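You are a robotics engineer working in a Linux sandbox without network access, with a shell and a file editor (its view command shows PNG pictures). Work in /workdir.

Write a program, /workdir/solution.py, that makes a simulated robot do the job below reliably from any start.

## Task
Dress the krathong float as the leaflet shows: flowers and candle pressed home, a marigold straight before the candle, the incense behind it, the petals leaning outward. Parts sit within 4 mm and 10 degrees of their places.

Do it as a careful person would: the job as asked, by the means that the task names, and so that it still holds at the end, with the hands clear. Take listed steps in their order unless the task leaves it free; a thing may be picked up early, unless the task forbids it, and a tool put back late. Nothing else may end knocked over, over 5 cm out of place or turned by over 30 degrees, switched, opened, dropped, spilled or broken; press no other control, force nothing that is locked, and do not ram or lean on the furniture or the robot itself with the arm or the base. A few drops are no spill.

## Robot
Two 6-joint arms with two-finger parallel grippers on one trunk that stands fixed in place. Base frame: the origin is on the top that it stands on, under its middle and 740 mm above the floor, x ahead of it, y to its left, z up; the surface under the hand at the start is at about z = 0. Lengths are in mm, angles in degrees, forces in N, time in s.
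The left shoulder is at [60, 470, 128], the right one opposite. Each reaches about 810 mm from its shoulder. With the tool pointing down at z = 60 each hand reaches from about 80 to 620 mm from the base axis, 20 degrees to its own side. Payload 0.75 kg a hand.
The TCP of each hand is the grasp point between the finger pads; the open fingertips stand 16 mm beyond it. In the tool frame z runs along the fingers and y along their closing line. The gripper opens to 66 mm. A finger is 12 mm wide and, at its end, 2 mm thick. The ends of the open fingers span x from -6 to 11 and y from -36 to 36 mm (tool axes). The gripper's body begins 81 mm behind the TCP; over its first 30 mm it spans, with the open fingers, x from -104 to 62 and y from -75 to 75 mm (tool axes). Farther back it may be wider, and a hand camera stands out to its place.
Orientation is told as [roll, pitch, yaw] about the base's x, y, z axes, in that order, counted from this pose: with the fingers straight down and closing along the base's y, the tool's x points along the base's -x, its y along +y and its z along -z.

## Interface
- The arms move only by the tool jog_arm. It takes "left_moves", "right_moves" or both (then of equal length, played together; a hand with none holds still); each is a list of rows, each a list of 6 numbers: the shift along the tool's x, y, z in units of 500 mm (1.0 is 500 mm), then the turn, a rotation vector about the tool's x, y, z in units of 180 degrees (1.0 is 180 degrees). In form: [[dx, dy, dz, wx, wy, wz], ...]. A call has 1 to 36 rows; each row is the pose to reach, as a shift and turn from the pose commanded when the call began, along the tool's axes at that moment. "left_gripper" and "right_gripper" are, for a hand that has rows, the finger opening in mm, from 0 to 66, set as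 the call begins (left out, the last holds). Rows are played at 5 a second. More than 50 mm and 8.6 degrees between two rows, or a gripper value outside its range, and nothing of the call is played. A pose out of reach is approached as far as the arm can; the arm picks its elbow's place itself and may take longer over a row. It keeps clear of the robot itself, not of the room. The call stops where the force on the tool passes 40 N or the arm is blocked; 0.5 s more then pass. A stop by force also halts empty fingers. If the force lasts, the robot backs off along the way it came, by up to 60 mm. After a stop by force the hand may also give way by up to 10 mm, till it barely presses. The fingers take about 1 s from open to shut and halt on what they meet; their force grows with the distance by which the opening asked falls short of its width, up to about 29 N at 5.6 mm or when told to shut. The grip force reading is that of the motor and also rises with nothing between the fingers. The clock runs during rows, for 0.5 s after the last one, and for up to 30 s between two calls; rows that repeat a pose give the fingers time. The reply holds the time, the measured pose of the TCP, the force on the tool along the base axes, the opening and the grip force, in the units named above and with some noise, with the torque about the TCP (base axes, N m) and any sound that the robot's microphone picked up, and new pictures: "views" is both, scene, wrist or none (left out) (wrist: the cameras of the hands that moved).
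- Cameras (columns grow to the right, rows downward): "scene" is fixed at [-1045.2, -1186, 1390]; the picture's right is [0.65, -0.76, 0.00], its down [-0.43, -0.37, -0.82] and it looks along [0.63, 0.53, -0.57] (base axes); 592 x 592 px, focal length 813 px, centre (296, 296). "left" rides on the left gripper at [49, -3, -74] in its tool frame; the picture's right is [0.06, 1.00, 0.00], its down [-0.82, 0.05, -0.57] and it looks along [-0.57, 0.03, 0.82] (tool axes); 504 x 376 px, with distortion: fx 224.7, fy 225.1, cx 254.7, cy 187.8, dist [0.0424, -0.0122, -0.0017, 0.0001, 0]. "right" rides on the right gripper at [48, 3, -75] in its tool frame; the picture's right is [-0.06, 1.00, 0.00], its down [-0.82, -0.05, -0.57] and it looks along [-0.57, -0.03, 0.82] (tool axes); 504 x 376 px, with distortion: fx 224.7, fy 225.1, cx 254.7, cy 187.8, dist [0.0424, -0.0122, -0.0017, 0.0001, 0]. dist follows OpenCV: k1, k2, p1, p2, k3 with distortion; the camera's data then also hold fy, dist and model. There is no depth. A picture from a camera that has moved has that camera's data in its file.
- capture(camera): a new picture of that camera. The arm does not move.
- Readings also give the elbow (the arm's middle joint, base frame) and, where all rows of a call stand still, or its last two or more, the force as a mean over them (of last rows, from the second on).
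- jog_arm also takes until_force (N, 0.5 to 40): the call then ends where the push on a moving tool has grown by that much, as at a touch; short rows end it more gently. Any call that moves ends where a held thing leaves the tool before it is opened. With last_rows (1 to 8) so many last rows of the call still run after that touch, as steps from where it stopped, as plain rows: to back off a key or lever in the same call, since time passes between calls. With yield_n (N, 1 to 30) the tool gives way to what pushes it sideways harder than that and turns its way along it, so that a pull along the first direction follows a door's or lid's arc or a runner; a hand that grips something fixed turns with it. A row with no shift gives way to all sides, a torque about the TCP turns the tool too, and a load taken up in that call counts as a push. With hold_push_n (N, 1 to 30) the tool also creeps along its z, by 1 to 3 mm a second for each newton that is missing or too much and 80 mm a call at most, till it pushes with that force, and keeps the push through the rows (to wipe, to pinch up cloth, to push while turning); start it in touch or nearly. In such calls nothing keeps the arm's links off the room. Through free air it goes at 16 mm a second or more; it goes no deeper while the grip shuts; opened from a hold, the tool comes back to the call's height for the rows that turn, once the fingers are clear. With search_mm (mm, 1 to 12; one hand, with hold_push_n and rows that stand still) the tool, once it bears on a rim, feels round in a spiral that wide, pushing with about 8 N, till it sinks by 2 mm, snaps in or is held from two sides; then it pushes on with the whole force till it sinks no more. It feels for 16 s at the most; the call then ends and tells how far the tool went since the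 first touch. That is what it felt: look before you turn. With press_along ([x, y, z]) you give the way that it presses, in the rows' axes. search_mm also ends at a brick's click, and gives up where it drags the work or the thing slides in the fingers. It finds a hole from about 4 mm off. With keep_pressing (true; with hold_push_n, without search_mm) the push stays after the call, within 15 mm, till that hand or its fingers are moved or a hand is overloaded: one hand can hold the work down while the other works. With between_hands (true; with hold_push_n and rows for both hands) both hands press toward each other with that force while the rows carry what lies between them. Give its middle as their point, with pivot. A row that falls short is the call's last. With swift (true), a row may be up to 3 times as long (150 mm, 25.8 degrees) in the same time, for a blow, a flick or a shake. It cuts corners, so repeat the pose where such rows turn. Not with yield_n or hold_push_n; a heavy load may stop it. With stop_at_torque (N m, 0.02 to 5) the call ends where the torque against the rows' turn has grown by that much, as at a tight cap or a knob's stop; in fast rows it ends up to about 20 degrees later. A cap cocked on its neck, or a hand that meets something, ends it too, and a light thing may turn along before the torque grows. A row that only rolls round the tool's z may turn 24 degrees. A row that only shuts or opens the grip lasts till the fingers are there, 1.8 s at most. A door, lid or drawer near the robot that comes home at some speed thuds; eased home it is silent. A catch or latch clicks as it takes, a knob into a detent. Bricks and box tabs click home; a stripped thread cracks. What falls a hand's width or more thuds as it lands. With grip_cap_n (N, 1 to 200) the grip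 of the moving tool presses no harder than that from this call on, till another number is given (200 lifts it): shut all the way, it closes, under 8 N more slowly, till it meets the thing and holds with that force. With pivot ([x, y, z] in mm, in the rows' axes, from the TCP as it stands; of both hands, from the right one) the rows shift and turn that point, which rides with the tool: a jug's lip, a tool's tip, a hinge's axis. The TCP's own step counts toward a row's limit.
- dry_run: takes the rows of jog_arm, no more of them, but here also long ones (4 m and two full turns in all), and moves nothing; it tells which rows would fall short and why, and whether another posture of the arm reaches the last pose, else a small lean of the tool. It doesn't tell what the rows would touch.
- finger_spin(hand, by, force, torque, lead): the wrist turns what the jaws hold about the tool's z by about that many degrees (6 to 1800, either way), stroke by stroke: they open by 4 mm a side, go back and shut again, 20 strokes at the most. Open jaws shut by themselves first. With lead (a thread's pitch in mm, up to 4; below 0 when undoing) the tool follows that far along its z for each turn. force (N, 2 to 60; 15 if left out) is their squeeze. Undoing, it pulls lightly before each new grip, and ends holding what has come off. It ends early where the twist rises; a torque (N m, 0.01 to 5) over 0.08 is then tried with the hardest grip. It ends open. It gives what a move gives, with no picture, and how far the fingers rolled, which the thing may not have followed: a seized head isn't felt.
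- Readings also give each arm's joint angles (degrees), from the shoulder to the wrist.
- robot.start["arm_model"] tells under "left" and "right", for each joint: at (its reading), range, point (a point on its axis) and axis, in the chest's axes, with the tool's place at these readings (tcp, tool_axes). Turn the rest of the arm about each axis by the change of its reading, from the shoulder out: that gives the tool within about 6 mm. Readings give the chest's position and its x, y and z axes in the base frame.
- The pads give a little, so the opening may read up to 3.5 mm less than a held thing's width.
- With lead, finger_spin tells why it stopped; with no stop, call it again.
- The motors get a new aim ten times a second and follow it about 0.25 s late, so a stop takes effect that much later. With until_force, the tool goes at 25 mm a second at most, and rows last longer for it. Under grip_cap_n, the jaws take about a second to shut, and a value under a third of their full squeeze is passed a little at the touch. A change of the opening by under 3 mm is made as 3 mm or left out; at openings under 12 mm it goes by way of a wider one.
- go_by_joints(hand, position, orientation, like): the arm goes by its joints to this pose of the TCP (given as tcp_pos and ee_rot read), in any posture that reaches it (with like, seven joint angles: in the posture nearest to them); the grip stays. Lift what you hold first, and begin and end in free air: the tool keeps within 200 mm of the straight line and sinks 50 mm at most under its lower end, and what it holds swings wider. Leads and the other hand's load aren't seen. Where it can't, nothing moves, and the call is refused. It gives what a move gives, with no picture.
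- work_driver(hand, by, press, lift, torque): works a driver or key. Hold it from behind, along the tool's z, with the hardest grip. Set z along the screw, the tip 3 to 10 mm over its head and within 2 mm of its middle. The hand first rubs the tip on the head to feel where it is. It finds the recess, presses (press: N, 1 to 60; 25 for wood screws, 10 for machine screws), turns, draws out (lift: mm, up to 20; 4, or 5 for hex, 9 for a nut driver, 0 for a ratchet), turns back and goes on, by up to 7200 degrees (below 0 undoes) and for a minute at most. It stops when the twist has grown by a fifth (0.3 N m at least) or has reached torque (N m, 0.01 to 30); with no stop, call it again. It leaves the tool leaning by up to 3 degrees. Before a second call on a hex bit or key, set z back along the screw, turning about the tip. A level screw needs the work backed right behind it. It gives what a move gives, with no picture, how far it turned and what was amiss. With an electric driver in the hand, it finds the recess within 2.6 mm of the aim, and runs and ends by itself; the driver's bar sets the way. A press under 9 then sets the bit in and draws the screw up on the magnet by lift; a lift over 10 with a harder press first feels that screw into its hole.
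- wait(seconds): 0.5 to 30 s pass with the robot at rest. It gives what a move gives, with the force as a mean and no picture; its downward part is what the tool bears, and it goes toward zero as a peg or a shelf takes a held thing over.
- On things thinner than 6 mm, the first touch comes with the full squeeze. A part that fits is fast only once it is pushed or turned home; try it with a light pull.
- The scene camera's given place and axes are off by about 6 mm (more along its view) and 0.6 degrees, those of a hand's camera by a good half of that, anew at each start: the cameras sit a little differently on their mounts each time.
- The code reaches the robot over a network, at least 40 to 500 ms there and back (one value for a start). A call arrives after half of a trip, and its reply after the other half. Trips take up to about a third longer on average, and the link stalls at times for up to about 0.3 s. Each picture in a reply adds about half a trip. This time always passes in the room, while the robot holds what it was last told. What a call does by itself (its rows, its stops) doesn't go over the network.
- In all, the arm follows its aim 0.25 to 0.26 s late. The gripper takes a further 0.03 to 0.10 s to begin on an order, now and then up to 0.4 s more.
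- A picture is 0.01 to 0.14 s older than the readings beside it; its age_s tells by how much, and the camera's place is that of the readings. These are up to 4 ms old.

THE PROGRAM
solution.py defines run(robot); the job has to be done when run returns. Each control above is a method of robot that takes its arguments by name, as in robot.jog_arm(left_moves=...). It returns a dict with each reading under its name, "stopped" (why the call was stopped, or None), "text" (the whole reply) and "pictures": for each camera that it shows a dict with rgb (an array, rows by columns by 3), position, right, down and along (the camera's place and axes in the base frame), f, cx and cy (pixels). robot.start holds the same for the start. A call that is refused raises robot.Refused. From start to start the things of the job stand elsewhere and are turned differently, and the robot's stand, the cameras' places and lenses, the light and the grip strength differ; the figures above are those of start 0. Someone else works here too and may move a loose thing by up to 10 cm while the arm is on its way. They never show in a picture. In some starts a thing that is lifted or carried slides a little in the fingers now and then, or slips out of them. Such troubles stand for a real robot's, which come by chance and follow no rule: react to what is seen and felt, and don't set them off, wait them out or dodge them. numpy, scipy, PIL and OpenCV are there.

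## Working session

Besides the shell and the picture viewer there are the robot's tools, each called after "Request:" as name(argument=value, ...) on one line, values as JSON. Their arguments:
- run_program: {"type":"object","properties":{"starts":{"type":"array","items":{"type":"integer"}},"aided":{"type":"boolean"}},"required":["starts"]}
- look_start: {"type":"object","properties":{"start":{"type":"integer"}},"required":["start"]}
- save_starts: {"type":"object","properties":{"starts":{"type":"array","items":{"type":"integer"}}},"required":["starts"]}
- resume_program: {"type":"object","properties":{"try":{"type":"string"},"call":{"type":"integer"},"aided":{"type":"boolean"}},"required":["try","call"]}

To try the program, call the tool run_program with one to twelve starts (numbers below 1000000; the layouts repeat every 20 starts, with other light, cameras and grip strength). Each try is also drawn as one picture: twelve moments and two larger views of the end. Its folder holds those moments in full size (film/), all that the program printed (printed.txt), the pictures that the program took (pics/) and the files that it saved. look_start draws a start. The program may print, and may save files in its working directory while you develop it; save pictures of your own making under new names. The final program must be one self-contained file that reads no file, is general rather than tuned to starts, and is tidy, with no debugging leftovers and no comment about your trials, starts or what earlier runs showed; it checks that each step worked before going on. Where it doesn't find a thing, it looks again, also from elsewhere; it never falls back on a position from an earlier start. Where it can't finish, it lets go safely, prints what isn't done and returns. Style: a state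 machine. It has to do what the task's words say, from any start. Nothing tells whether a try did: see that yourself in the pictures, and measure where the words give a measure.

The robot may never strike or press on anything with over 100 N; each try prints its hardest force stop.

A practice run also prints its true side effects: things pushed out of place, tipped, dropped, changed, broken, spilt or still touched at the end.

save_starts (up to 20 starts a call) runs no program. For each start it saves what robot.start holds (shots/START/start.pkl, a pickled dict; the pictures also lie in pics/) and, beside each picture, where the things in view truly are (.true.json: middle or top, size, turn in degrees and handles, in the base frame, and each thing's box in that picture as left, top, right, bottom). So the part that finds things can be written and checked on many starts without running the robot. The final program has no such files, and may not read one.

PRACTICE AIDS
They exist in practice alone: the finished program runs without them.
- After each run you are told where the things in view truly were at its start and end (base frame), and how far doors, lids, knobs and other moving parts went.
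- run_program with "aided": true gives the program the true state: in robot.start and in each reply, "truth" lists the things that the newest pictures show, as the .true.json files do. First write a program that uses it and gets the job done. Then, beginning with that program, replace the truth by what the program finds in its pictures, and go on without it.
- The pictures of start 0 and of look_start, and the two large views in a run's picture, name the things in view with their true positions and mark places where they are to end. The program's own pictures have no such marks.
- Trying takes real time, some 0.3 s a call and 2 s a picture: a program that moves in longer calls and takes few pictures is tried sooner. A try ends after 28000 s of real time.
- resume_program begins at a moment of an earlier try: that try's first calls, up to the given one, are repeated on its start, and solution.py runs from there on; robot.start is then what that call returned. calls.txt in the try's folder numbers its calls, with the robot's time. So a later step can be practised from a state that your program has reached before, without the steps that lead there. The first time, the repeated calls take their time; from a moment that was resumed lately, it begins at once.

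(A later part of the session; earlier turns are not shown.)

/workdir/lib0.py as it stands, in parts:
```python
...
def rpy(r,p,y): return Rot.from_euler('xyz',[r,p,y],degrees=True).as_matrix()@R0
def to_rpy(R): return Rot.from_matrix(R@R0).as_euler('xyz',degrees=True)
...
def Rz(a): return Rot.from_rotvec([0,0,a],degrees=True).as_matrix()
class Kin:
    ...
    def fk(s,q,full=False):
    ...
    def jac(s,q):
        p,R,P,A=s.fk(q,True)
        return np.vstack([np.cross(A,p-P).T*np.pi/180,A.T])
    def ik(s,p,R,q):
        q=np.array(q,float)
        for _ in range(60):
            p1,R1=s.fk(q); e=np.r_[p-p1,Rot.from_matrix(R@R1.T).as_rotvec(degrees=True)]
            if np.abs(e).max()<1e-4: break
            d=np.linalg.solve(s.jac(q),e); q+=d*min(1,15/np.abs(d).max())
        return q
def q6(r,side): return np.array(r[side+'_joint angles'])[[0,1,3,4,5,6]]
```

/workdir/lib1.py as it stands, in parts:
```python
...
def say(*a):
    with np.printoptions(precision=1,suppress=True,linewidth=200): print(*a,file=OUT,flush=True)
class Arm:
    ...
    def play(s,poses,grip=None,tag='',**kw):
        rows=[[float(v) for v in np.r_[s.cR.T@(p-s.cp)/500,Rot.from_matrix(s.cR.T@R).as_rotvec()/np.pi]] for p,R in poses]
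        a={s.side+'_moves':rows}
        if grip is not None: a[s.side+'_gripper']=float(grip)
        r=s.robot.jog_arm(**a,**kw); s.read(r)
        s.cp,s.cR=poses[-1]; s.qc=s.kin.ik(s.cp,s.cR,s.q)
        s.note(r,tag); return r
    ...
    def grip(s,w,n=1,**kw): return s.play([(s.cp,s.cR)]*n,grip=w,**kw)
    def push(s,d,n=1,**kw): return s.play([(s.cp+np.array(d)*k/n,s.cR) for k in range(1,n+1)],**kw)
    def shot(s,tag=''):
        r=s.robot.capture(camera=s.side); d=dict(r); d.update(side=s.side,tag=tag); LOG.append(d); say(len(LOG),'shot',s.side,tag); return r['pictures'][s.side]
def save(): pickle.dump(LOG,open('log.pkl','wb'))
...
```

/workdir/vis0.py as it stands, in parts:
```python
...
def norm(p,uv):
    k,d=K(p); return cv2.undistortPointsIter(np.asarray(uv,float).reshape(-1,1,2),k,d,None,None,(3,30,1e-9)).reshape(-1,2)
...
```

View /workdir/tmp/a.jpg

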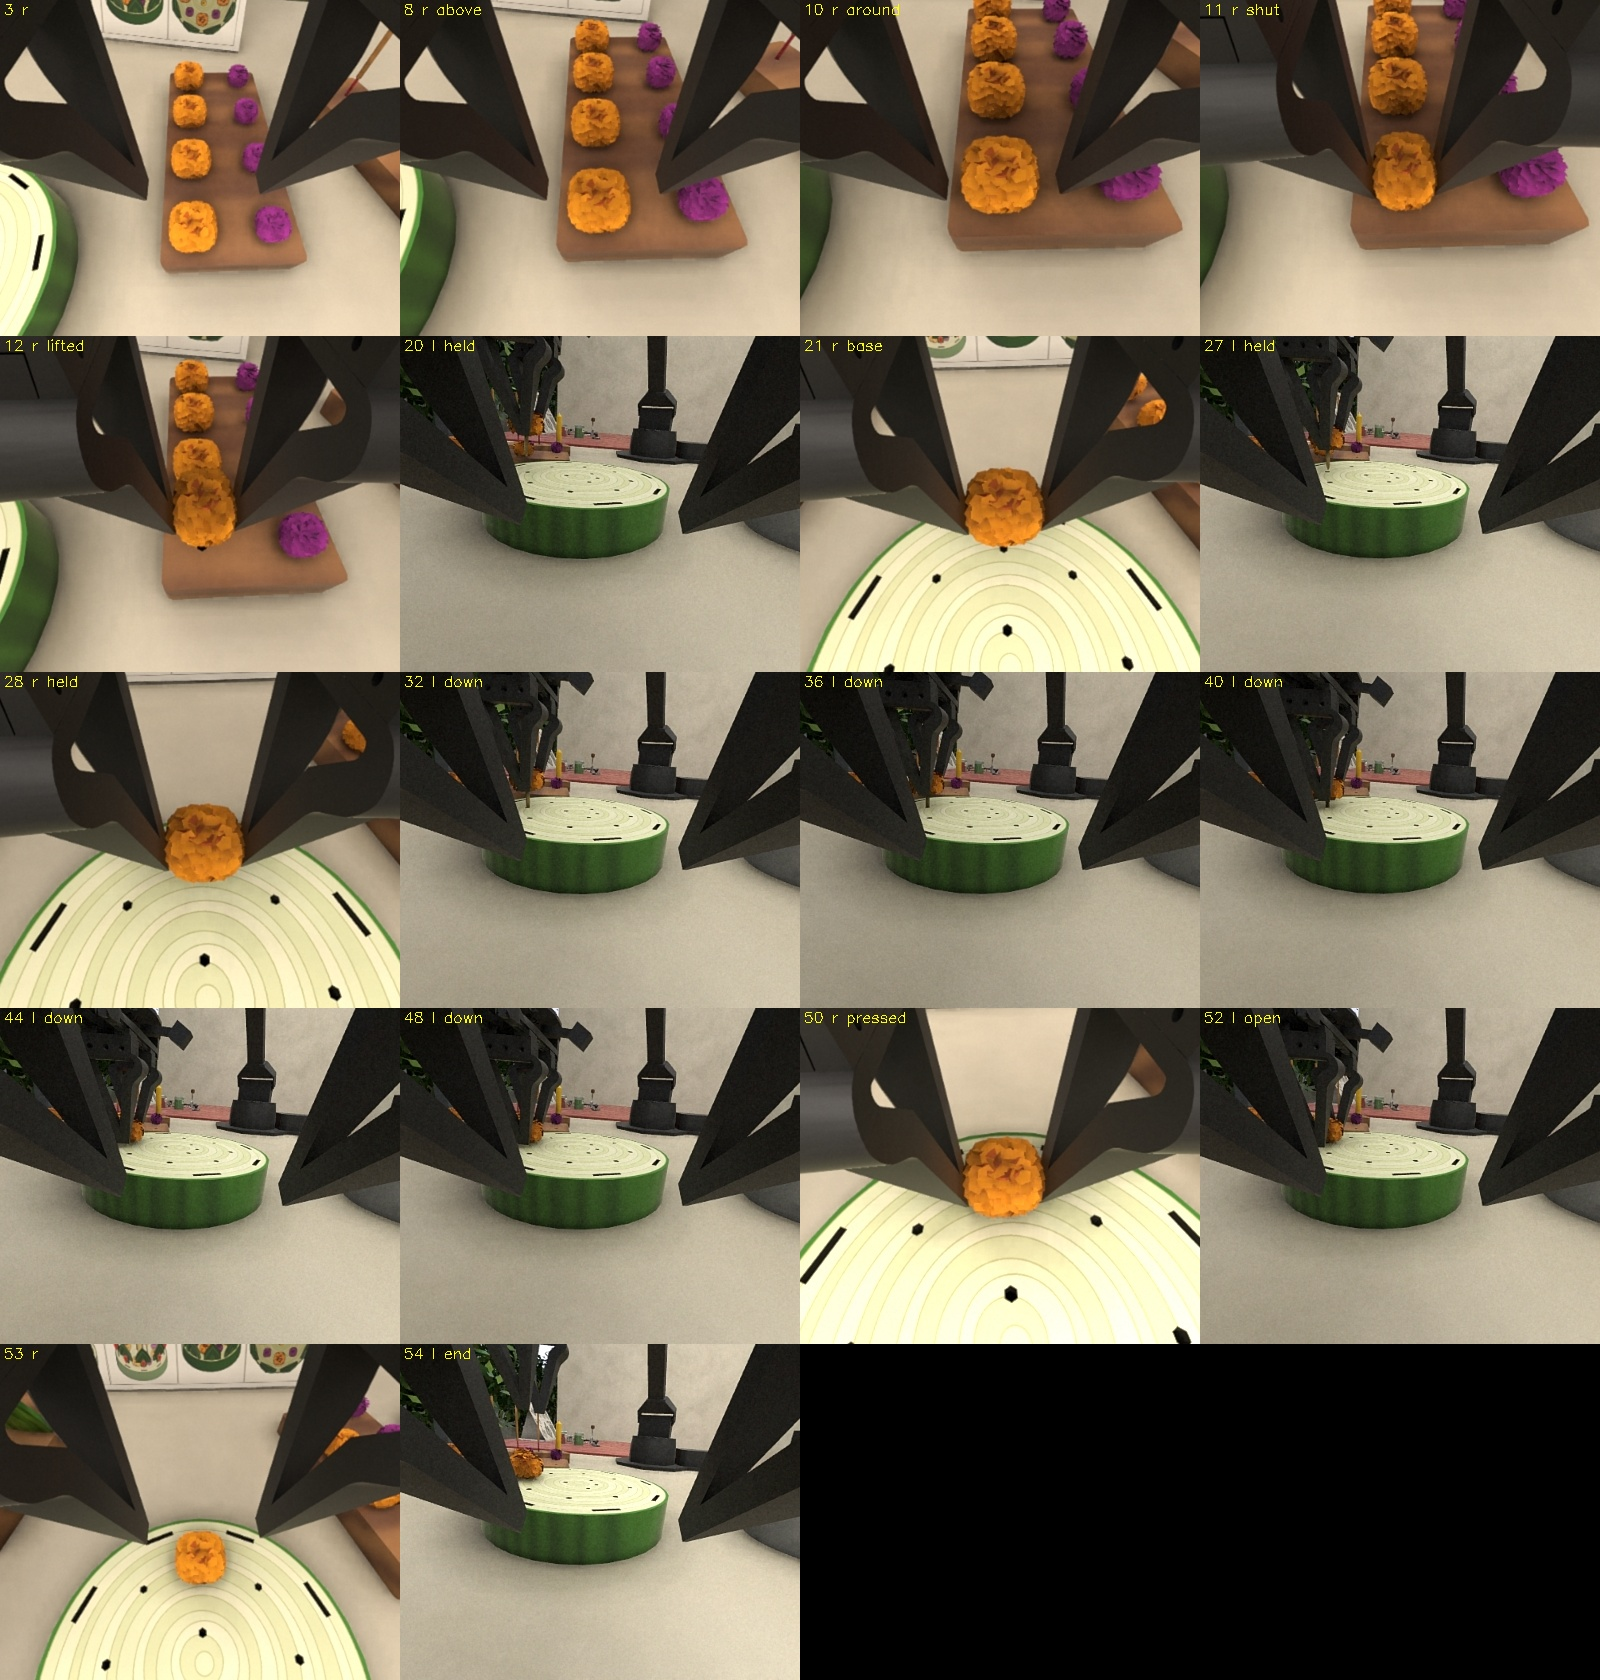

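```bash
cd /workdir; python3 -c "import matplotlib; print(matplotlib.__version__)"; cat > tmp/an3.py <<'E'
import sys; sys.path.insert(0,'.')
from lib0 import *
np.set_printoptions(precision=2,suppress=True,linewidth=200)
L=pickle.load(open('runs/004_start10/log.pkl','rb'))
kin={s:Kin(L[0],s) for s in('left','right')}
def data(L,side):
    E=[];T=[];Q=[]
    for r in L:
        if r.get('side')!=side or 'cp' not in r or side+'_tcp_pos' not in r: continue
        k=kin[side]; q=k.ik(np.array(r[side+'_tcp_pos']),rpy(*r[side+'_ee_rot']),q6(r,side)); qc=k.ik(r['cp'],r['cR'],q)
        J=k.jac(q); J[:3]*=180/np.pi/1000
        T.append(-J.T@np.r_[r[side+'_contact_force'],r[side+'_ft_torque']]); E.append(qc-q); Q.append(q)
    return np.array(E),np.array(T),np.array(Q)
for nm,LL,sl in(('004',L,np.s_[16:100]),('005',pickle.load(open('runs/005_start10/log.pkl','rb')),np.s_[:])):
    E,T,Q=data(LL,'right'); E=E[sl];T=T[sl]
    for j in range(6):
        a,b=np.polyfit(E[:,j],T[:,j],1); print(nm,j,'K %.3f Nm/deg zero at %.2f resid %.2f deg range'%(a,-b/a,np.std(T[:,j]/a+b/a-E[:,j])),np.percentile(E[:,j],[2,98]),np.percentile(T[:,j],[2,98]))
K=np.array([1,1,1,1,1,1.])
for i in range(len(E)): print(i,E[i],T[i],Q[i]-Q[i-1])
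E
python3 tmp/an3.py
```

```text
004 0 K 0.340 Nm/deg zero at -0.08 resid 0.70 deg range [-0.27  0.33] [-0.42  0.54]
004 1 K -0.032 Nm/deg zero at -5.72 resid 20.82 deg range [-1.88 -0.39] [-1.25  1.1 ]
004 2 K 3.719 Nm/deg zero at -0.69 resid 0.20 deg range [-1.26 -0.06] [-2.33  2.4 ]
004 3 K -0.839 Nm/deg zero at -0.03 resid 0.12 deg range [-0.11  0.01] [-0.2   0.21]
004 4 K -3.648 Nm/deg zero at 0.20 resid 0.23 deg range [-0.07  0.35] [-1.5   1.75]
004 5 K 0.230 Nm/deg zero at 0.05 resid 0.11 deg range [-0.3   0.46] [-0.1  0.1]
005 0 K 0.590 Nm/deg zero at -0.13 resid 0.46 deg range [-0.29  0.4 ] [-0.5   0.77]
005 1 K 1.804 Nm/deg zero at -0.66 resid 0.97 deg range [-1.42  1.48] [-1.66  8.13]
005 2 K 2.153 Nm/deg zero at -0.17 resid 0.47 deg range [-0.92  0.84] [-2.34  3.85]
005 3 K 0.029 Nm/deg zero at 0.03 resid 3.84 deg range [-0.14  0.62] [-0.23  0.21]
005 4 K 0.321 Nm/deg zero at -1.13 resid 2.36 deg range [-0.88  0.35] [-1.55  1.75]
005 5 K 0.168 Nm/deg zero at 0.05 resid 0.21 deg range [-0.45  0.52] [-0.11  0.09]
0 [ 0.49  0.5   0.4   0.04 -0.56 -0.04] [ 0.16  0.5   0.64  0.08  0.13 -0.04] [-12.94 -26.18  39.34  -0.33 -12.71 -23.8 ]
1 [ 0.35  0.57  0.43  0.03 -0.52  0.52] [ 0.24  0.76  0.51  0.21 -0.09  0.1 ] [ 0.41  3.31  4.7   0.05 -8.72  0.29]
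2 [-0.24  0.46  0.34  0.19 -0.31  0.4 ] [-0.49  0.94  0.8  -0.22  0.02  0.04] [-0.    0.17  0.13 -0.17 -0.17  0.08]
3 [-0.05 -0.59 -0.4   0.01 -0.06 -0.11] [-0.33 -1.13 -0.67 -0.16  0.14 -0.04] [-0.33 -0.15 -0.16  0.34  0.05 -0.09]
4 [ 0.37  0.5   0.37 -0.15 -0.14  0.09] [ 0.25  0.7   0.8   0.07  0.22 -0.05] [ 0.16  0.01  0.03 -0.02  0.24 -0.22]
5 [ 0.32  0.4   0.49 -0.14 -0.47  0.54] [ 0.1   0.44  0.29  0.04 -0.07  0.03] [ 0.07  2.76  2.21 -0.17 -4.84  0.05]
6 [ 0.18  0.2   0.19  0.04 -0.1   0.41] [-0.16  1.61  1.66 -0.05  0.27  0.04] [ 0.13  0.21  0.3  -0.18 -0.37  0.13]
7 [ 0.06 -0.69 -0.53  0.12  0.02  0.05] [ 0.24 -1.2  -0.73  0.08  0.17 -0.04] [-0.06 -3.36 -2.69  0.12  5.71  0.37]
8 [ 0.01 -0.79 -0.51  0.11  0.24 -0.3 ] [ 0.2  -1.08 -0.87  0.1   0.02 -0.02] [-0.06 -2.96 -4.58  0.08  7.47  0.  ]
9 [ 0.06  0.7  -1.48  0.29  0.67  0.37] [ 0.16 -0.75 -2.26  0.13 -1.51  0.08] [ 12.68  26.58 -37.88  -0.18  11.56  22.52]
10 [-0.31  0.1   0.72  0.51 -0.55  0.22] [-0.28  1.72  1.01 -0.04 -0.03  0.08] [-0.09  1.77  0.17 -0.04 -1.85  0.82]
11 [-0.29 -1.05  0.83  0.41 -0.48  0.06] [-0.54  0.37  1.67 -0.19  1.15  0.05] [-0.13  0.06  1.32  0.33 -1.12  0.01]
12 [-0.14 -1.61  0.53  0.01 -0.26 -0.12] [-0.08 -0.46  1.   -0.14  1.1  -0.09] [-0.14 -0.11  0.4   0.17  1.    0.02]
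13 [ 0.18 -1.24 -0.59  0.37 -0.36 -0.27] [ 0.19 -2.49 -1.35  0.04  0.03 -0.  ] [ 0.03 -0.92 -1.19 -0.63 -1.05 -0.04]
14 [ 0.27 -0.62  0.44  0.38 -0.15 -0.37] [ 0.04  0.49  1.64  0.02  1.2  -0.07] [ 0.02 -0.06  0.99  0.34  0.   -0.04]
15 [-0.23  0.15  0.64  0.7  -0.35 -0.36] [ 0.27  0.87  0.64  0.07  0.07 -0.04] [-1.02  0.28  0.26  2.25 -0.25 -0.86]
16 [-0.15  0.18  0.4   0.22 -0.11 -0.17] [-0.06  1.    0.94 -0.06  0.24 -0.06] [-0.18  0.73  0.44  0.8  -0.23 -0.18]
17 [ 0.24 -0.17  0.28  0.21 -0.58  0.16] [ 0.12 -0.92 -2.58  0.15 -1.67  0.08] [ 0.12  0.39 -1.1  -0.46  0.71  0.24]
18 [ 0.2  -1.01  0.77  0.28 -0.46 -0.23] [-0.32  0.47  1.91 -0.26  1.29 -0.04] [ 0.01  0.04  0.5  -0.09 -0.58 -0.  ]
19 [ 0.13 -1.36  0.82  0.35 -0.3  -0.3 ] [ 0.46  0.27  2.2   0.03  1.71 -0.1 ] [ 0.03 -0.04  0.31  0.01 -0.05  0.02]
20 [ 0.12 -1.08  0.43  0.39 -0.28 -0.32] [ 0.2   0.77  2.77 -0.09  1.88 -0.1 ] [ 0.02 -0.14  0.73 -0.04 -0.5   0.  ]
21 [ 0.12 -0.82  0.44  0.35 -0.24 -0.22] [ 0.52  0.54  1.85  0.09  1.21 -0.03] [-0.   -0.11  0.32  0.04 -0.52 -0.12]
22 [ 0.13 -0.66  0.36  0.45 -0.04 -0.25] [ 0.75  0.92  2.4   0.17  1.51 -0.11] [-0.   -0.    0.41 -0.09 -0.68 -0.  ]
23 [ 0.09 -0.48  0.28  0.55  0.12 -0.31] [ 0.15  0.98  1.89 -0.06  1.07 -0.07] [ 0.03 -0.02  0.39 -0.09 -0.64  0.04]
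24 [ 0.12 -0.28  0.29  0.51  0.   -0.28] [ 0.21  0.82  1.72  0.01  1.01 -0.05] [-0.03 -0.04  0.3   0.05 -0.35 -0.05]
25 [ 0.11 -0.15  0.46  0.46 -0.21 -0.3 ] [ 0.11  1.29  1.51  0.01  0.6  -0.06] [ 0.01  0.04  0.13  0.05 -0.26 -0.01]
26 [ 0.08  0.01  0.36  0.51 -0.14 -0.34] [ 0.05  0.73  0.85 -0.01  0.29 -0.05] [ 0.03  0.01  0.39 -0.04 -0.54  0.02]
27 [ 0.11  0.19  0.32  0.47 -0.19 -0.31] [ 0.06  1.39  0.95  0.02  0.08 -0.01] [-0.03 -0.01  0.33  0.05 -0.41 -0.05]
28 [ 0.02  0.32  0.32  0.57 -0.27 -0.44] [ 0.19  0.87  0.55  0.06 -0.03 -0.05] [ 0.09  0.05  0.28 -0.09 -0.38  0.1 ]
29 [ 0.06  0.38  0.29  0.48 -0.12 -0.37] [ 0.45  1.29  0.93  0.09  0.11 -0.1 ] [-0.04  0.13  0.3   0.1  -0.6  -0.09]
30 [ 0.03  0.49  0.2   0.57 -0.1  -0.44] [ 0.44  1.42  0.9   0.05  0.03 -0.1 ] [ 0.04  0.08  0.36 -0.09 -0.48  0.04]
31 [ 0.03  0.6   0.4   0.53 -0.32 -0.44] [ 0.82  3.56  2.37  0.23  0.13 -0.11] [-0.01  0.08  0.06  0.05 -0.23 -0.03]
32 [ 0.02  0.81  0.6   0.59 -0.59 -0.49] [ 0.32  4.76  2.77  0.06 -0.12 -0.08] [ 0.01 -0.01  0.06 -0.05 -0.18  0.02]
33 [ 0.05  1.    0.77  0.5  -0.77 -0.35] [-0.01  5.73  3.12 -0.02 -0.27 -0.05] [-0.03  0.02  0.08  0.1  -0.27 -0.16]
34 [ 0.01  1.23  0.9   0.56 -1.   -0.43] [ 0.25  8.07  3.74  0.   -0.84 -0.07] [ 0.04 -0.03  0.11 -0.05 -0.22  0.05]
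35 [ 0.02  1.47  0.81  0.51 -0.83 -0.41] [ 0.07  8.32  4.16 -0.17 -0.6  -0.08] [-0.01 -0.02  0.32  0.05 -0.61 -0.04]
36 [ 0.06  1.5   0.75  0.32 -0.67 -0.31] [-0.13 -0.2  -0.1  -0.02  0.05 -0.03] [-0.04 -0.03  0.06  0.19 -0.16 -0.1 ]
37 [ 0.11 -0.86 -0.72  0.01  0.07  0.16] [-0.04 -1.36 -0.94 -0.02 -0.08  0.08] [ 1.2  -2.52 -8.13 -2.35 12.25  1.07]Traceback (most recent call last):
  File "<string>", line 1, in <module>
    import matplotlib; print(matplotlib.__version__)
    ^^^^^^^^^^^^^^^^^
ModuleNotFoundError: No module named 'matplotlib'
```

```bash
cd /workdir; cat > tmp/an4.py <<'E'
import sys; sys.path.insert(0,'.')
from lib0 import *
np.set_printoptions(precision=2,suppress=True,linewidth=200)
L=pickle.load(open('runs/005_start10/log.pkl','rb'))
pq=None
for i,r in enumerate(L[:32]):
    if r['side']!='right' or 'qc' not in r: continue
    q=q6(r,'right')
    if pq is not None: print(i+1,'dqc',r['qc']-pqc,'dq',q-pq,'E',r['qc']-q,'ik-read',(r['q']-q)[[1,2,4]],r['right_ft_torque'])
    pq=q;pqc=r['qc']
E
python3 tmp/an4.py
```

```text
4 dqc [ 0.27  3.38  4.74  0.04 -8.68  0.85] dq [ 0.5  3.4  4.6  0.1 -8.6  0.3] E [ 0.33  0.55  0.46 -0.03 -0.54  0.51] ik-read [-0.01  0.03 -0.02] [-0.06, 0.05, 0.1]
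5 dqc [-0.58  0.07  0.04 -0.01  0.04 -0.04] dq [ 0.   0.1  0.2 -0.2 -0.3  0.1] E [-0.25  0.52  0.3   0.16 -0.2   0.38] ik-read [ 0.06 -0.04  0.11] [-0.04, 0.06, 0.04]
6 dqc [-0.14 -1.2  -0.9   0.16  0.3  -0.6 ] dq [-0.4 -0.1 -0.2  0.3  0.2 -0.1] E [ 0.   -0.58 -0.4   0.02 -0.1  -0.12] ik-read [ 0.01  0.   -0.04] [0.01, -0.06, -0.04]
7 dqc [ 0.58  1.1   0.8  -0.18  0.16 -0.03] dq [ 0.2  0.   0.   0.   0.2 -0.2] E [ 0.39  0.52  0.4  -0.16 -0.14  0.05] ik-read [0.02 0.03 0.  ] [0.03, -0.02, -0.05]
9 dqc [ 0.02  2.67  2.32 -0.16 -5.17  0.51] dq [ 0.1  2.8  2.2 -0.2 -4.8  0. ] E [ 0.31  0.38  0.52 -0.12 -0.51  0.55] ik-read [-0.02  0.03 -0.04] [-0.03, 0.08, 0.03]
11 dqc [-0. -0. -0. -0.  0. -0.] dq [ 0.1  0.2  0.3 -0.1 -0.4  0. ] E [ 0.21  0.18  0.22 -0.02 -0.11  0.55] ik-read [-0.01  0.03 -0.01] [-0.07, 0.08, 0.04]
12 dqc [-0.18 -4.25 -3.42  0.19  5.84  0.01] dq [-0.1 -3.4 -2.6  0.1  5.7  0.5] E [ 0.13 -0.67 -0.59  0.07  0.03  0.07] ik-read [ 0.02 -0.06  0.  ] [0.07, -0.05, -0.04]
13 dqc [-0.12 -3.05 -4.56  0.07  7.68 -0.35] dq [ 0.  -2.9 -4.6  0.   7.5  0. ] E [ 0.   -0.82 -0.55  0.14  0.21 -0.28] ik-read [-0.03 -0.04 -0.03] [0.03, -0.04, -0.02]
14 dqc [ 12.74  28.07 -38.85   0.    11.99  23.19] dq [ 12.6  26.6 -37.9  -0.2  11.5  22.5] E [ 0.14  0.65 -1.5   0.34  0.7   0.41] ik-read [-0.05 -0.02  0.03] [0.04, -0.05, 0.08]
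15 dqc [-0.46  1.17  2.37  0.18 -3.07  0.67] dq [-0.1  1.8  0.1  0.  -1.8  0.9] E [-0.21  0.02  0.77  0.52 -0.57  0.18] ik-read [-0.08  0.05 -0.02] [-0.06, 0.0, 0.08]
16 dqc [-0.11 -1.08  1.42  0.22 -1.05 -0.15] dq [-0.1  0.   1.3  0.3 -1.1  0. ] E [-0.22 -1.06  0.89  0.45 -0.52  0.02] ik-read [-0.01  0.06 -0.04] [-0.09, 0.05, 0.05]
17 dqc [ 0.02 -0.66  0.11 -0.22  1.22 -0.16] dq [-0.1 -0.1  0.4  0.3  1.   0. ] E [-0.11 -1.63  0.6  -0.08 -0.3  -0.14] ik-read [-0.02  0.06 -0.04] [0.08, 0.02, -0.09]
18 dqc [ 0.35 -0.56 -2.31 -0.28 -1.15 -0.18] dq [ 0.  -1.  -1.1 -0.6 -1.1  0. ] E [ 0.24 -1.18 -0.61  0.25 -0.35 -0.32] ik-read [ 0.05 -0.02  0.01] [-0.05, 0.06, 0.0]
19 dqc [ 0.12  0.56  2.01  0.35  0.22 -0.14] dq [ 0.1  0.   1.   0.2  0.  -0.1] E [ 0.26 -0.63  0.4   0.4  -0.13 -0.36] ik-read [-0.01 -0.03  0.02] [0.07, -0.09, -0.07]
22 dqc [-1.52  1.04  0.46  2.57 -0.46 -0.85] dq [-1.1  0.3  0.1  2.3 -0.2 -0.9] E [-0.17  0.11  0.76  0.67 -0.39 -0.31] ik-read [-0.03  0.13 -0.03] [-0.06, 0.02, -0.04]
23 dqc [-0.09  0.77  0.2   0.32  0.01  0.01] dq [-0.1  0.7  0.5  0.8 -0.2 -0.2] E [-0.16  0.18  0.46  0.19 -0.18 -0.11] ik-read [-0.01  0.06 -0.07] [-0.09, 0.01, -0.06]
24 dqc [ 0.51  0.04 -1.23 -0.48  0.24  0.58] dq [ 0.1  0.4 -1.  -0.5  0.6  0.3] E [ 0.25 -0.18  0.24  0.21 -0.53  0.17] ik-read [-0.01 -0.04  0.04] [0.07, -0.03, 0.08]
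25 dqc [-0.03 -0.8   0.99 -0.01 -0.46 -0.39] dq [ 0.   0.   0.5 -0.1 -0.6  0. ] E [ 0.21 -0.99  0.73  0.3  -0.4  -0.22] ik-read [ 0.02 -0.04  0.06] [-0.07, 0.12, -0.04]
26 dqc [-0.04 -0.39  0.37  0.07  0.11 -0.05] dq [0.  0.  0.3 0.  0.  0. ] E [ 0.18 -1.38  0.79  0.37 -0.28 -0.27] ik-read [-0.02 -0.03  0.02] [0.02, 0.04, -0.1]
29 dqc [ 0.    0.14  0.34  0.01 -0.48 -0.02] dq [ 0.  -0.2  0.7  0.  -0.5  0. ] E [ 0.18 -1.03  0.43  0.38 -0.27 -0.3 ] ik-read [0.04 0.   0.01] [-0.06, 0.08, -0.1]
30 dqc [ 0.    0.15  0.33  0.01 -0.48 -0.02] dq [ 0.  -0.1  0.3  0.  -0.5  0. ] E [ 0.18 -0.78  0.47  0.38 -0.25 -0.32] ik-read [ 0.04  0.02 -0.01] [-0.07, 0.1, -0.03]
31 dqc [ 0.    0.15  0.33  0.01 -0.48 -0.02] dq [ 0.   0.   0.4 -0.1 -0.7 -0.1] E [ 0.18 -0.63  0.39  0.49 -0.03 -0.25] ik-read [0.03 0.04 0.01] [-0.05, 0.03, -0.11]
```

```bash
cd /workdir; cat >> lib1.py <<'E'

def line(a,p,R=None,step=25,hold=0,**kw):
    R=a.cR if R is None else R; p=np.array(p,float)
    w=Rot.from_matrix(R@a.cR.T).as_rotvec(degrees=True); d=p-a.cp
    n=int(max(1,np.ceil(np.linalg.norm(d)/step),np.ceil(np.linalg.norm(w)/8)))
    P=[(a.cp+d*k/n,Rot.from_rotvec(w*k/n,degrees=True).as_matrix()@a.cR) for k in range(1,n+1)]
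    return a.play(P+[P[-1]]*hold,**kw)
def approach(a,p,R,up=16,n=5,**kw):
    q=a.kin.ik(p,R,a.q); qu=a.kin.ik(p+[0,0,up],R,q); qu+=np.array([.7,0,0,.7,0,.7])
    P=[a.kin.fk(qu)]*2+[a.kin.fk(qu+(q-qu)*k/n) for k in range(1,n+1)]
    return a.play(P,**kw)
def dither(a,p,R,amp=np.array([.5,1.3,.9,.4,.4,.6]),n=10,**kw):
    q=a.kin.ik(p,R,a.q); P=[]
    for k in range(n): P+=[a.kin.fk(q+amp*(1-k/n*.8)*(-1)**k*np.array([1,1,-1,1,1,1]))]*2
    return a.play(P+[(p,R)],**kw)
def reach(a,p,R,fn=approach,tol=.5,n=4,**kw):
    cp,cR=p+getattr(a,'dp',0),R
    for i in range(n):
        fn(a,cp,cR,**kw)
        if np.linalg.norm((a.p-p)[:2])<tol and abs(a.p[2]-p[2])<1.5: break
        cp=cp+p-a.p; cR=R@a.R.T@cR if i==0 else cR
    a.dp=cp-p
    say('  reached',a.p-p,i)
E
cat > solution.py <<'E'
import sys; sys.path.insert(0,'/workdir')
from lib1 import *
def run(robot):
  try:
    L=Arm(robot,'left'); R=Arm(robot,'right')
    B=np.array([222,-13,0.]); off=np.array([-1,2.3,0])
    line(L,[200,170,200],rpy(0,-40,-90)); line(L,[250,110,70],rpy(0,-40,-90))
    Rg=rpy(0,0,11); Rp=rpy(0,0,0)
    H=B+Rz(89)@[0,-53,0]
    line(R,H+[0,0,110],Rp)
    rng=np.random.default_rng(0)
    for fn in (approach,dither):
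        E=[]
        for k in range(12):
            p=H+[0,0,100]+rng.normal(0,1.5,3); fn(R,p,Rp); E.append(np.r_[R.p-p,to_rpy(R.R)])
        say('REP',fn.__name__,np.mean(E,0).round(2).tolist(),np.std(E,0).round(2).tolist())
    F=np.array([282,-180,0.])-off
    line(R,F+[0,0,100],Rg,grip=50)
    reach(R,F+[0,0,70],Rg); R.push([0,0,-22],n=4,hold=0) if 0 else R.push([0,0,-22],n=4)
    R.grip(0,n=8,grip_cap_n=10,tag='shut')
    R.push([0,0,70],n=8,views='wrist')
    line(R,H+[0,0,110],Rp)
    for d in [(0,0),(1.5,0),(3,0),(4.5,0),(-1.5,0),(-3,0),(-4.5,0),(0,1.5),(0,3),(0,4.5),(0,-1.5),(0,-3),(0,-4.5)]:
        reach(R,H-off+[d[0],d[1],86],rpy(0.3,1.1,0))
        R.push([0,0,-16],n=6,tag='TRY %s'%(d,))
        R.push([0,0,25],n=4)
    reach(R,H-off+[0,0,86],rpy(0.3,1.1,0)); L.shot('held')
    R.push([0,0,-24],n=6)
    for k in range(11):
        r=R.push([0,0,-3],tag='down',views='wrist'); say([t['centre'] for t in r['truth'] if 'mari' in t['name']][0])
        if r['stopped']: break
    L.shot('pressed')
    R.push([0,0,20],n=3); R.grip(50,n=4); R.push([0,0,60],n=3); L.shot('end')
  finally: save()
E
```

```text
(no output)
```

Request:
run_program(starts=[10], aided=true)

```text
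start 10: the program ran to its end; ended at 262 s after 119 calls; force stops 0; side effects: none; picture: runs/006_start10/film.png
truly, at the start (base frame, mm): banana trunk slice middle [222.0, -13.0, 18.0], turned 89.0 degrees; folded leaf petal middle [328.0, 276.0, 50.0], turned -99.0 degrees; folded leaf petal middle [314.0, 187.0, 50.0], turned -99.0 degrees; folded leaf petal middle [385.0, 268.0, 50.0], turned -99.0 degrees; folded leaf petal middle [372.0, 179.0, 50.0], turned -99.0 degrees; folded leaf petal middle [442.0, 259.0, 50.0], turned -99.0 degrees; folded leaf petal middle [429.0, 170.0, 50.0], turned -99.0 degrees; folded leaf petal middle [500.0, 250.0, 50.0], turned -99.0 degrees; folded leaf petal middle [486.0, 161.0, 50.0], turned -99.0 degrees; incense stick middle [368.0, -369.0, 74.0], turned -63.0 degrees; incense stick middle [413.0, -346.0, 74.0], turned -63.0 degrees; incense stick middle [458.0, -323.0, 74.0], turned -63.0 degrees; marigold flower middle [282.0, -180.0, 28.0], turned -79.0 degrees; globe amaranth flower middle [293.0, -234.0, 27.0], turned -79.0 degrees; marigold flower middle [336.0, -170.0, 28.0], turned -79.0 degrees; globe amaranth flower middle [347.0, -223.0, 27.0], turned -79.0 degrees
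truly, at the end (base frame, mm): banana trunk slice middle [237.0, 65.0, 18.0], turned 90.0 degrees; folded leaf petal middle [328.0, 276.0, 50.0], turned -99.0 degrees; folded leaf petal middle [314.0, 187.0, 50.0], turned -99.0 degrees; folded leaf petal middle [385.0, 268.0, 50.0], turned -99.0 degrees; folded leaf petal middle [372.0, 179.0, 50.0], turned -99.0 degrees; folded leaf petal middle [442.0, 259.0, 50.0], turned -99.0 degrees; folded leaf petal middle [429.0, 170.0, 50.0], turned -99.0 degrees; folded leaf petal middle [500.0, 250.0, 50.0], turned -99.0 degrees; folded leaf petal middle [486.0, 161.0, 50.0], turned -99.0 degrees; incense stick middle [368.0, -369.0, 74.0], turned -63.0 degrees; incense stick middle [413.0, -346.0, 74.0], turned -63.0 degrees; incense stick middle [458.0, -323.0, 74.0], turned -63.0 degrees; marigold flower middle [284.0, -24.0, 22.0], turned -95.0 degrees; globe amaranth flower middle [292.0, -240.0, 27.0], turned -77.0 degrees; marigold flower middle [334.0, -174.0, 28.0], turned -77.0 degrees; globe amaranth flower middle [346.0, -227.0, 27.0], turned -77.0 degrees
```

```bash
cd /workdir; grep -E "REP|reached|TRY|shut" runs/006*/notes.txt | cut -c1-160; tail -28 runs/006*/notes.txt | cut -c1-200
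```

```text
REP approach [-0.88, 1.67, -0.51, -0.26, 0.05, -0.0] [0.45, 0.62, 2.65, 0.28, 0.11, 0.1]
REP dither [0.65, -0.74, -4.77, -0.81, 0.0, 0.04] [0.61, 0.81, 0.81, 0.18, 0.09, 0.08]
  reached [-0.3  1.   0.2] 3
34 shut r 110.3 p [ 283.9 -183.9   46.9] [-0.5 -0.2 11.4] c-p [-0.7 -0.3 -3. ] f [-1.3 -1.3  1.8] w 24.8 8.6  
  reached [-0.4 -0.2 -0.4] 3
41 TRY (0, 0) r 125.3 p [276.6 -15.2  77.3] [0.7 1.  0. ] c-p [-0.3 -3.1 -8.7] f [ 1.2  2.9 10.8] w 24.8 8.6  
  reached [ 0.   0.  -1.2] 1
45 TRY (1.5, 0) r 133.0 p [278.5 -15.6  76.6] [ 0.9  0.8 -0.1] c-p [-0.3 -2.2 -6.6] f [1.6 2.9 9.2] w 24.8 9.2  
  reached [0.1 0.  0.5] 0
48 TRY (3, 0) r 138.5 p [281.  -15.6  76.1] [ 0.8  0.8 -0.2] c-p [-1.3 -2.2 -6.1] f [1.  3.9 7.9] w 24.8 8.6  
  reached [-0.4  0.  -0.8] 2
53 TRY (4.5, 0) r 148.3 p [280.8 -15.7  76. ] [0.7 0.8 0.2] c-p [-0.2 -1.8 -6.5] f [-0.5 -0.8  6. ] w 24.8 8.8  
  reached [-1.1 -0.1 -2.3] 3
59 TRY (-1.5, 0) r 160.2 p [275.1 -15.8  75.9] [0.9 0.6 0. ] c-p [ 0.1 -2.1 -6. ] f [-0.8  0.9  6.1] w 24.8 9.0  
  reached [-1.4  0.  -1.6] 3
65 TRY (-3, 0) r 172.2 p [272.1 -16.4  75.7] [ 0.8  0.9 -0. ] c-p [ 1.1 -1.2 -3.3] f [0.6 1.  4.6] w 24.8 8.4  
  reached [ 0.2 -0.4  0. ] 1
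69 TRY (-4.5, 0) r 180.1 p [273.1 -16.7  75.5] [ 0.6  0.8 -0. ] c-p [-0.3 -1.9 -4.7] f [1.4 1.7 5.5] w 24.8 8.3  
  reached [-0.7  0.4  0.9] 3
75 TRY (0, 1.5) r 192.1 p [276.4 -13.8  75.6] [0.4 0.8 0.1] c-p [ 0.7 -2.3 -5.7] f [0.2 2.  5.1] w 24.8 8.0  
  reached [-2.1  0.7  0.7] 3
81 TRY (0, 3) r 204.1 p [274.6 -12.1  76.3] [0.5 0.8 0.1] c-p [ 0.5 -2.1 -4.2] f [-0.3  0.6  3. ] w 24.8 8.6  
  reached [-1.1 -0.4 -1.8] 3
87 TRY (0, 4.5) r 216.0 p [275.4 -11.8  71.9] [0.4 0.7 0. ] c-p [ 1.6 -2.4 -3.8] f [-0.5  0.6  2. ] w 24.8 9.0  
  reached [ 0.  -0.3  0.4] 1
91 TRY (0, -1.5) r 223.6 p [277.1 -17.6  75.5] [0.8 0.5 0.2] c-p [ 0.1 -2.  -3.5] f [0.1 0.5 2.4] w 24.8 8.7  
  reached [-0.3 -0.2 -0.7] 0
94 TRY (0, -3) r 229.2 p [277.2 -18.6  76.2] [0.4 0.9 0.1] c-p [-0.  -2.5 -4.2] f [0.9 0.9 2.1] w 24.8 8.2  
  reached [ 0.  -0.4 -1.2] 1
98 TRY (0, -4.5) r 236.8 p [276.4 -21.   75.5] [0.7 0.8 0. ] c-p [ 0.3 -1.1 -1.9] f [1.2 2.6 4.2] w 24.8 8.6  
  reached [0.2 0.3 0.5] 1
103  r 244.8 p [286.4 -16.8  70.6] [ 1.1  0.2 -0.8] c-p [ -9.3  -1.6 -12. ] f [2.8 1.6 6.4] w 24.8 8.9  
104 down r 245.7 p [283.3 -18.6  61.2] [ 0.2  0.7 -0.7] c-p [-6.2  0.2 -5.6] f [2.5 0.  3.4] w 24.8 8.7  
[275.0, -19.0, 48.0]
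105 down r 246.7 p [283.7 -18.3  59.5] [ 0.4  0.6 -0.6] c-p [-6.6 -0.1 -6.9] f [1.9 1.2 6.8] w 24.8 8.3  
[275.0, -19.0, 47.0]
106 down r 247.7 p [283.8 -18.9  58.5] [ 0.3  0.6 -0.6] c-p [-6.7  0.5 -8.9] f [2.9 1.2 9.4] w 25.1 9.3  
[275.0, -19.0, 47.0]
107 down r 248.7 p [284.1 -18.7  57.6] [ 0.4  0.6 -0.6] c-p [ -7.    0.3 -11. ] f [ 0.2 -2.7  8.9] w 25.1 9.2  
[276.0, -19.0, 46.0]
108 down r 249.7 p [284.1 -18.5  54.9] [ 0.5  0.5 -0.7] c-p [ -7.    0.1 -11.3] f [ 1.3 -1.3 10.8] w 24.8 9.2  
[276.0, -18.0, 46.0]
109 down r 250.7 p [284.2 -18.   54.8] [ 0.7  0.5 -0.6] c-p [ -7.1  -0.4 -14.2] f [-0.1 -1.8 14.9] w 24.6 7.2  
[276.0, -17.0, 46.0]
110 down r 251.8 p [284.7 -17.4  54.7] [ 0.9  0.3 -0.5] c-p [ -7.6  -1.  -17.1] f [ 0.5 -1.6 16. ] w 24.0 8.2  
[277.0, -17.0, 46.0]
111 down r 253.3 p [285.3 -15.5  54.6] [ 1.5  0.1 -0.5] c-p [ -8.2  -2.9 -20. ] f [-0.5 -2.9 18.4] w 23.5 8.3  
[277.0, -15.0, 45.0]
112 down r 254.3 p [285.6 -14.8  54.6] [ 1.6 -0.1 -0.4] c-p [ -8.5  -3.6 -23. ] f [-0.7 -3.5 20.8] w 23.2 7.8  
[278.0, -15.0, 45.0]
113 down r 255.3 p [285.8 -14.5  54.5] [ 1.9 -0.2 -0.4] c-p [ -8.7  -3.9 -25.9] f [-0.7 -4.2 23.2] w 23.5 8.5  
[278.0, -14.0, 45.0]
114 down r 256.3 p [286.3 -13.9  54.4] [ 2.2 -0.4 -0.4] c-p [ -9.2  -4.5 -28.8] f [ 0.3 -2.7 26.3] w 23.5 7.8  
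[278.0, -13.0, 45.0]
115 shot left pressed
116  r 257.9 p [285.6 -15.1  54.9] [ 1.3  0.  -0.4] c-p [-8.5 -3.3 -9.3] f [ 0.2 -1.2  5.8] w 24.0 10.1  
117  r 260.7 p [285.7 -15.3  55. ] [ 1.2  0.  -0.4] c-p [-8.6 -3.1 -9.4] f [ 0.5  0.  -0.4] w 49.7 0.0  
118  r 262.0 p [280.  -20.7  92. ] [-1.7  1.7 -0.2] c-p [-2.9  2.3 13.6] f [ 1.   0.7 -3.1] w 49.7 0.0  
119 shot left end
```

View /workdir/runs/006_start10/film.png

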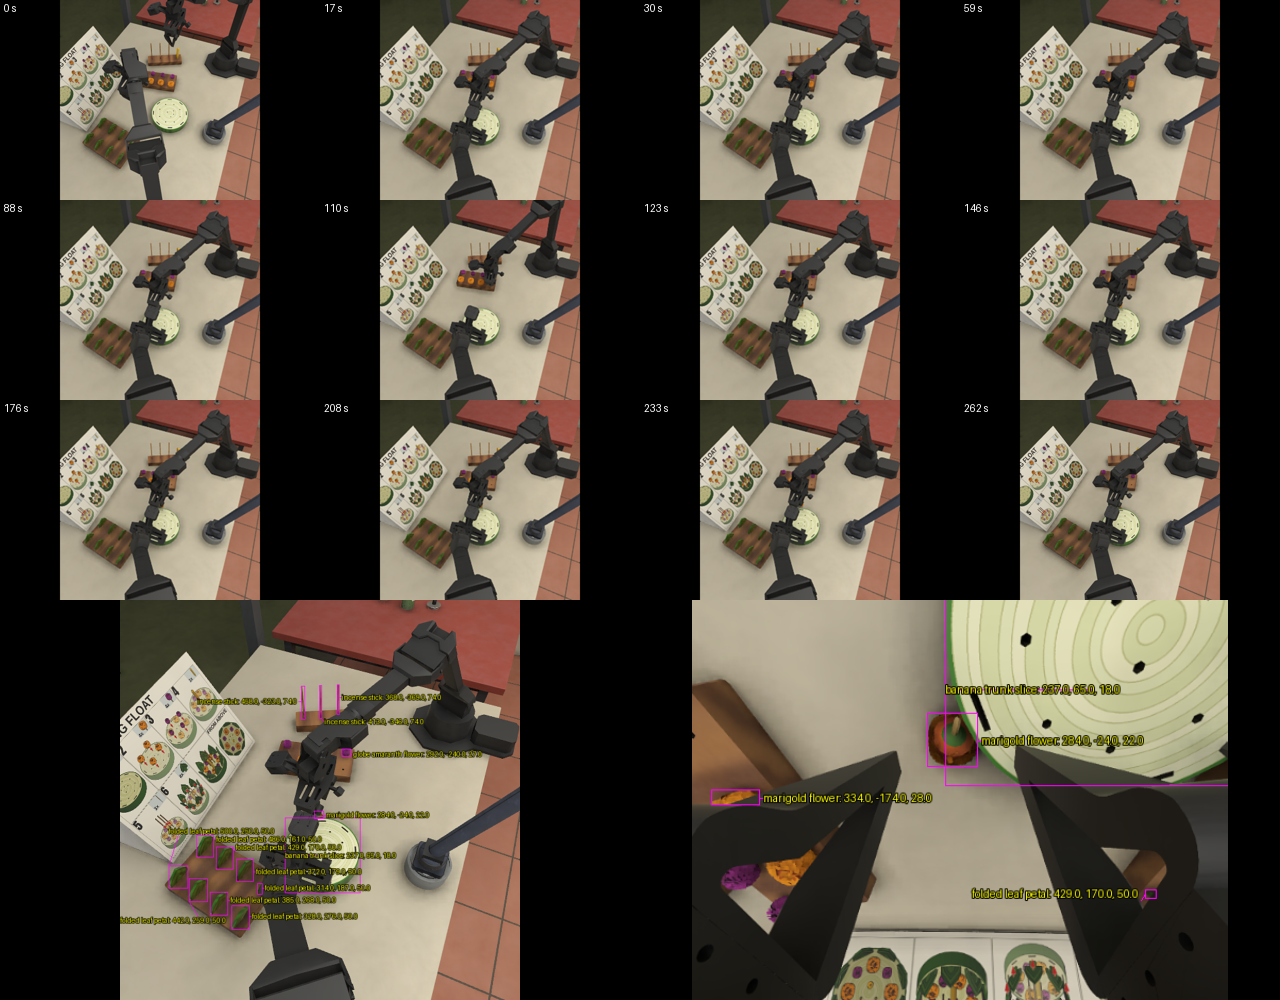

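```bash
cd /workdir; python3 -c "
import pickle
L=pickle.load(open('runs/006_start10/log.pkl','rb'))
last=None
for i,r in enumerate(L):
    t=r.get('truth')
    if t:
        c=t[0]['centre']
        if c!=last: print(i+1,r.get('clock'),c)
        last=c
print(sum('truth' in r for r in L),len(L))
"; sed -n 1,6p runs/006*/notes.txt | cut -c1-150
```

```text
1 3.4 [222.0, -13.0, 18.0]
2 5.5 [224.0, -5.0, 18.0]
3 8.7 [238.0, 62.0, 18.0]
88 217.5 [238.0, 61.0, 18.0]
105 246.7 [237.0, 61.0, 18.0]
108 249.7 [237.0, 62.0, 18.0]
111 253.3 [237.0, 64.0, 18.0]
113 255.3 [237.0, 65.0, 18.0]
115 None [238.0, 65.0, 18.0]
116 257.9 [237.0, 65.0, 18.0]
119 119
1  l 3.4 p [198.  170.4 200.2] [  0.4 -40.2 -90.5] c-p [ 2.  -0.4 -0.2] f [ 2.4 -4.6  0.7] w 65.9 0.0  
2  l 5.5 p [244.9 112.9  72.9] [  0.2 -40.3 -90.5] c-p [ 5.1 -2.9 -2.9] f [-3.1  2.9  1. ] w 65.9 0.1  
3  r 8.7 p [274.8 -16.1 110.5] [-0.6  0.2  0.4] c-p [ 0.2  2.2 -0.5] f [-2.7 -7.5 -0.5] w 65.9 0.0  
4  r 10.8 p [273.4 -11.6 104.2] [ 0.   0.  -0.1] c-p [ 1.8 -2.5 -3.2] f [0.2 0.7 2.5] w 65.9 0.1  
5  r 12.9 p [274.6 -12.9 101.5] [-0.1 -0.1 -0.1] c-p [ 0.5 -1.8 -1. ] f [-0.2  3.   2.2] w 65.9 0.0  
6  r 15.0 p [276.2 -10.  103.3] [ 0.1  0.  -0.1] c-p [ 0.7 -2.5 -4.4] f [0.1 1.2 0.9] w 65.9 0.0  
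```

```bash
cd /workdir; cat >> lib1.py <<'E'
def thing(a,name,near):
    T=[t for t in a.last['truth'] if name in t['name']]
    return min(T,key=lambda t:np.linalg.norm(np.array(t['centre'][:2])-np.array(near)[:2]))
E
cat > solution.py <<'E'
import sys; sys.path.insert(0,'/workdir')
from lib1 import *
def run(robot):
  try:
    L=Arm(robot,'left'); R=Arm(robot,'right')
    off=np.array([-1,2.3,0])
    line(L,[200,230,200],rpy(0,-40,-90))
    Rg=rpy(0,0,11); Rp=rpy(0,0,0)
    F=np.array([282,-180,0.])-off
    line(R,F+[0,0,100],Rg,grip=50)
    reach(R,F+[0,0,70],Rg); R.push([0,0,-21],n=4)
    R.grip(0,n=8,grip_cap_n=10,tag='shut')
    R.push([0,0,70],n=8,views='wrist')
    line(R,[222,-66,110],Rp)
    t=thing(R,'banana',[0,0]); B=np.array(t['centre'])*[1,1,0]; H=B+Rz(t['yaw'])@[-53,0,0]; say(B,H)
    for d in [(0,0),(1.5,0),(3,0),(4.5,0),(-1.5,0),(-3,0),(-4.5,0),(0,1.5),(0,3),(0,4.5),(0,-1.5),(0,-3),(0,-4.5)]:
        reach(R,H-off+[d[0],d[1],85],rpy(0.3,1.1,0),up=22); m=thing(R,'mari',H)
        R.push([0,0,-16],n=6,tag='TRY %s'%(d,)); m2=thing(R,'mari',H); say('  TRY true',m['centre']-H,m['tilt'],m2['centre']-H,m2['tilt'],thing(R,'banana',H)['centre'])
        R.push([0,0,30],n=4)
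    reach(R,H-off+[0,0,86],rpy(0.3,1.1,0))
    R.push([0,0,-24],n=6)
    for k in range(11):
        r=R.push([0,0,-3],tag='down'); m=thing(R,'mari',H); say(m['centre']-H,m['tilt'])
        if r['stopped']: break
    R.push([0,0,20],n=3); R.grip(50,n=4); R.push([0,0,60],n=3,views='wrist')
  finally: save()
E
```

```text
(no output)
```

Request:
run_program(starts=[10], aided=true)

```text
start 10: the program ran to its end; ended at 146 s after 79 calls; force stops 0; side effects: none; picture: runs/007_start10/film.png
truly, at the start (base frame, mm): banana trunk slice middle [222.0, -13.0, 18.0], turned 89.0 degrees; folded leaf petal middle [328.0, 276.0, 50.0], turned -99.0 degrees; folded leaf petal middle [314.0, 187.0, 50.0], turned -99.0 degrees; folded leaf petal middle [385.0, 268.0, 50.0], turned -99.0 degrees; folded leaf petal middle [372.0, 179.0, 50.0], turned -99.0 degrees; folded leaf petal middle [442.0, 259.0, 50.0], turned -99.0 degrees; folded leaf petal middle [429.0, 170.0, 50.0], turned -99.0 degrees; folded leaf petal middle [500.0, 250.0, 50.0], turned -99.0 degrees; folded leaf petal middle [486.0, 161.0, 50.0], turned -99.0 degrees; incense stick middle [368.0, -369.0, 74.0], turned -63.0 degrees; incense stick middle [413.0, -346.0, 74.0], turned -63.0 degrees; incense stick middle [458.0, -323.0, 74.0], turned -63.0 degrees; marigold flower middle [282.0, -180.0, 28.0], turned -79.0 degrees; globe amaranth flower middle [293.0, -234.0, 27.0], turned -79.0 degrees; marigold flower middle [336.0, -170.0, 28.0], turned -79.0 degrees; globe amaranth flower middle [347.0, -223.0, 27.0], turned -79.0 degrees
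truly, at the end (base frame, mm): banana trunk slice middle [222.0, -16.0, 18.0], turned 89.0 degrees; folded leaf petal middle [328.0, 276.0, 50.0], turned -99.0 degrees; folded leaf petal middle [314.0, 187.0, 50.0], turned -99.0 degrees; folded leaf petal middle [385.0, 268.0, 50.0], turned -99.0 degrees; folded leaf petal middle [372.0, 179.0, 50.0], turned -99.0 degrees; folded leaf petal middle [442.0, 259.0, 50.0], turned -99.0 degrees; folded leaf petal middle [429.0, 170.0, 50.0], turned -99.0 degrees; folded leaf petal middle [500.0, 250.0, 50.0], turned -99.0 degrees; folded leaf petal middle [486.0, 161.0, 50.0], turned -99.0 degrees; incense stick middle [368.0, -369.0, 74.0], turned -63.0 degrees; incense stick middle [413.0, -346.0, 74.0], turned -63.0 degrees; incense stick middle [458.0, -323.0, 74.0], turned -63.0 degrees; marigold flower middle [220.0, -68.0, 47.0], turned -95.0 degrees; marigold flower middle [334.0, -174.0, 28.0], turned -77.0 degrees; globe amaranth flower middle [347.0, -227.0, 27.0], turned -77.0 degrees; marigold flower middle [388.0, -162.0, 28.0], turned -77.0 degrees
```

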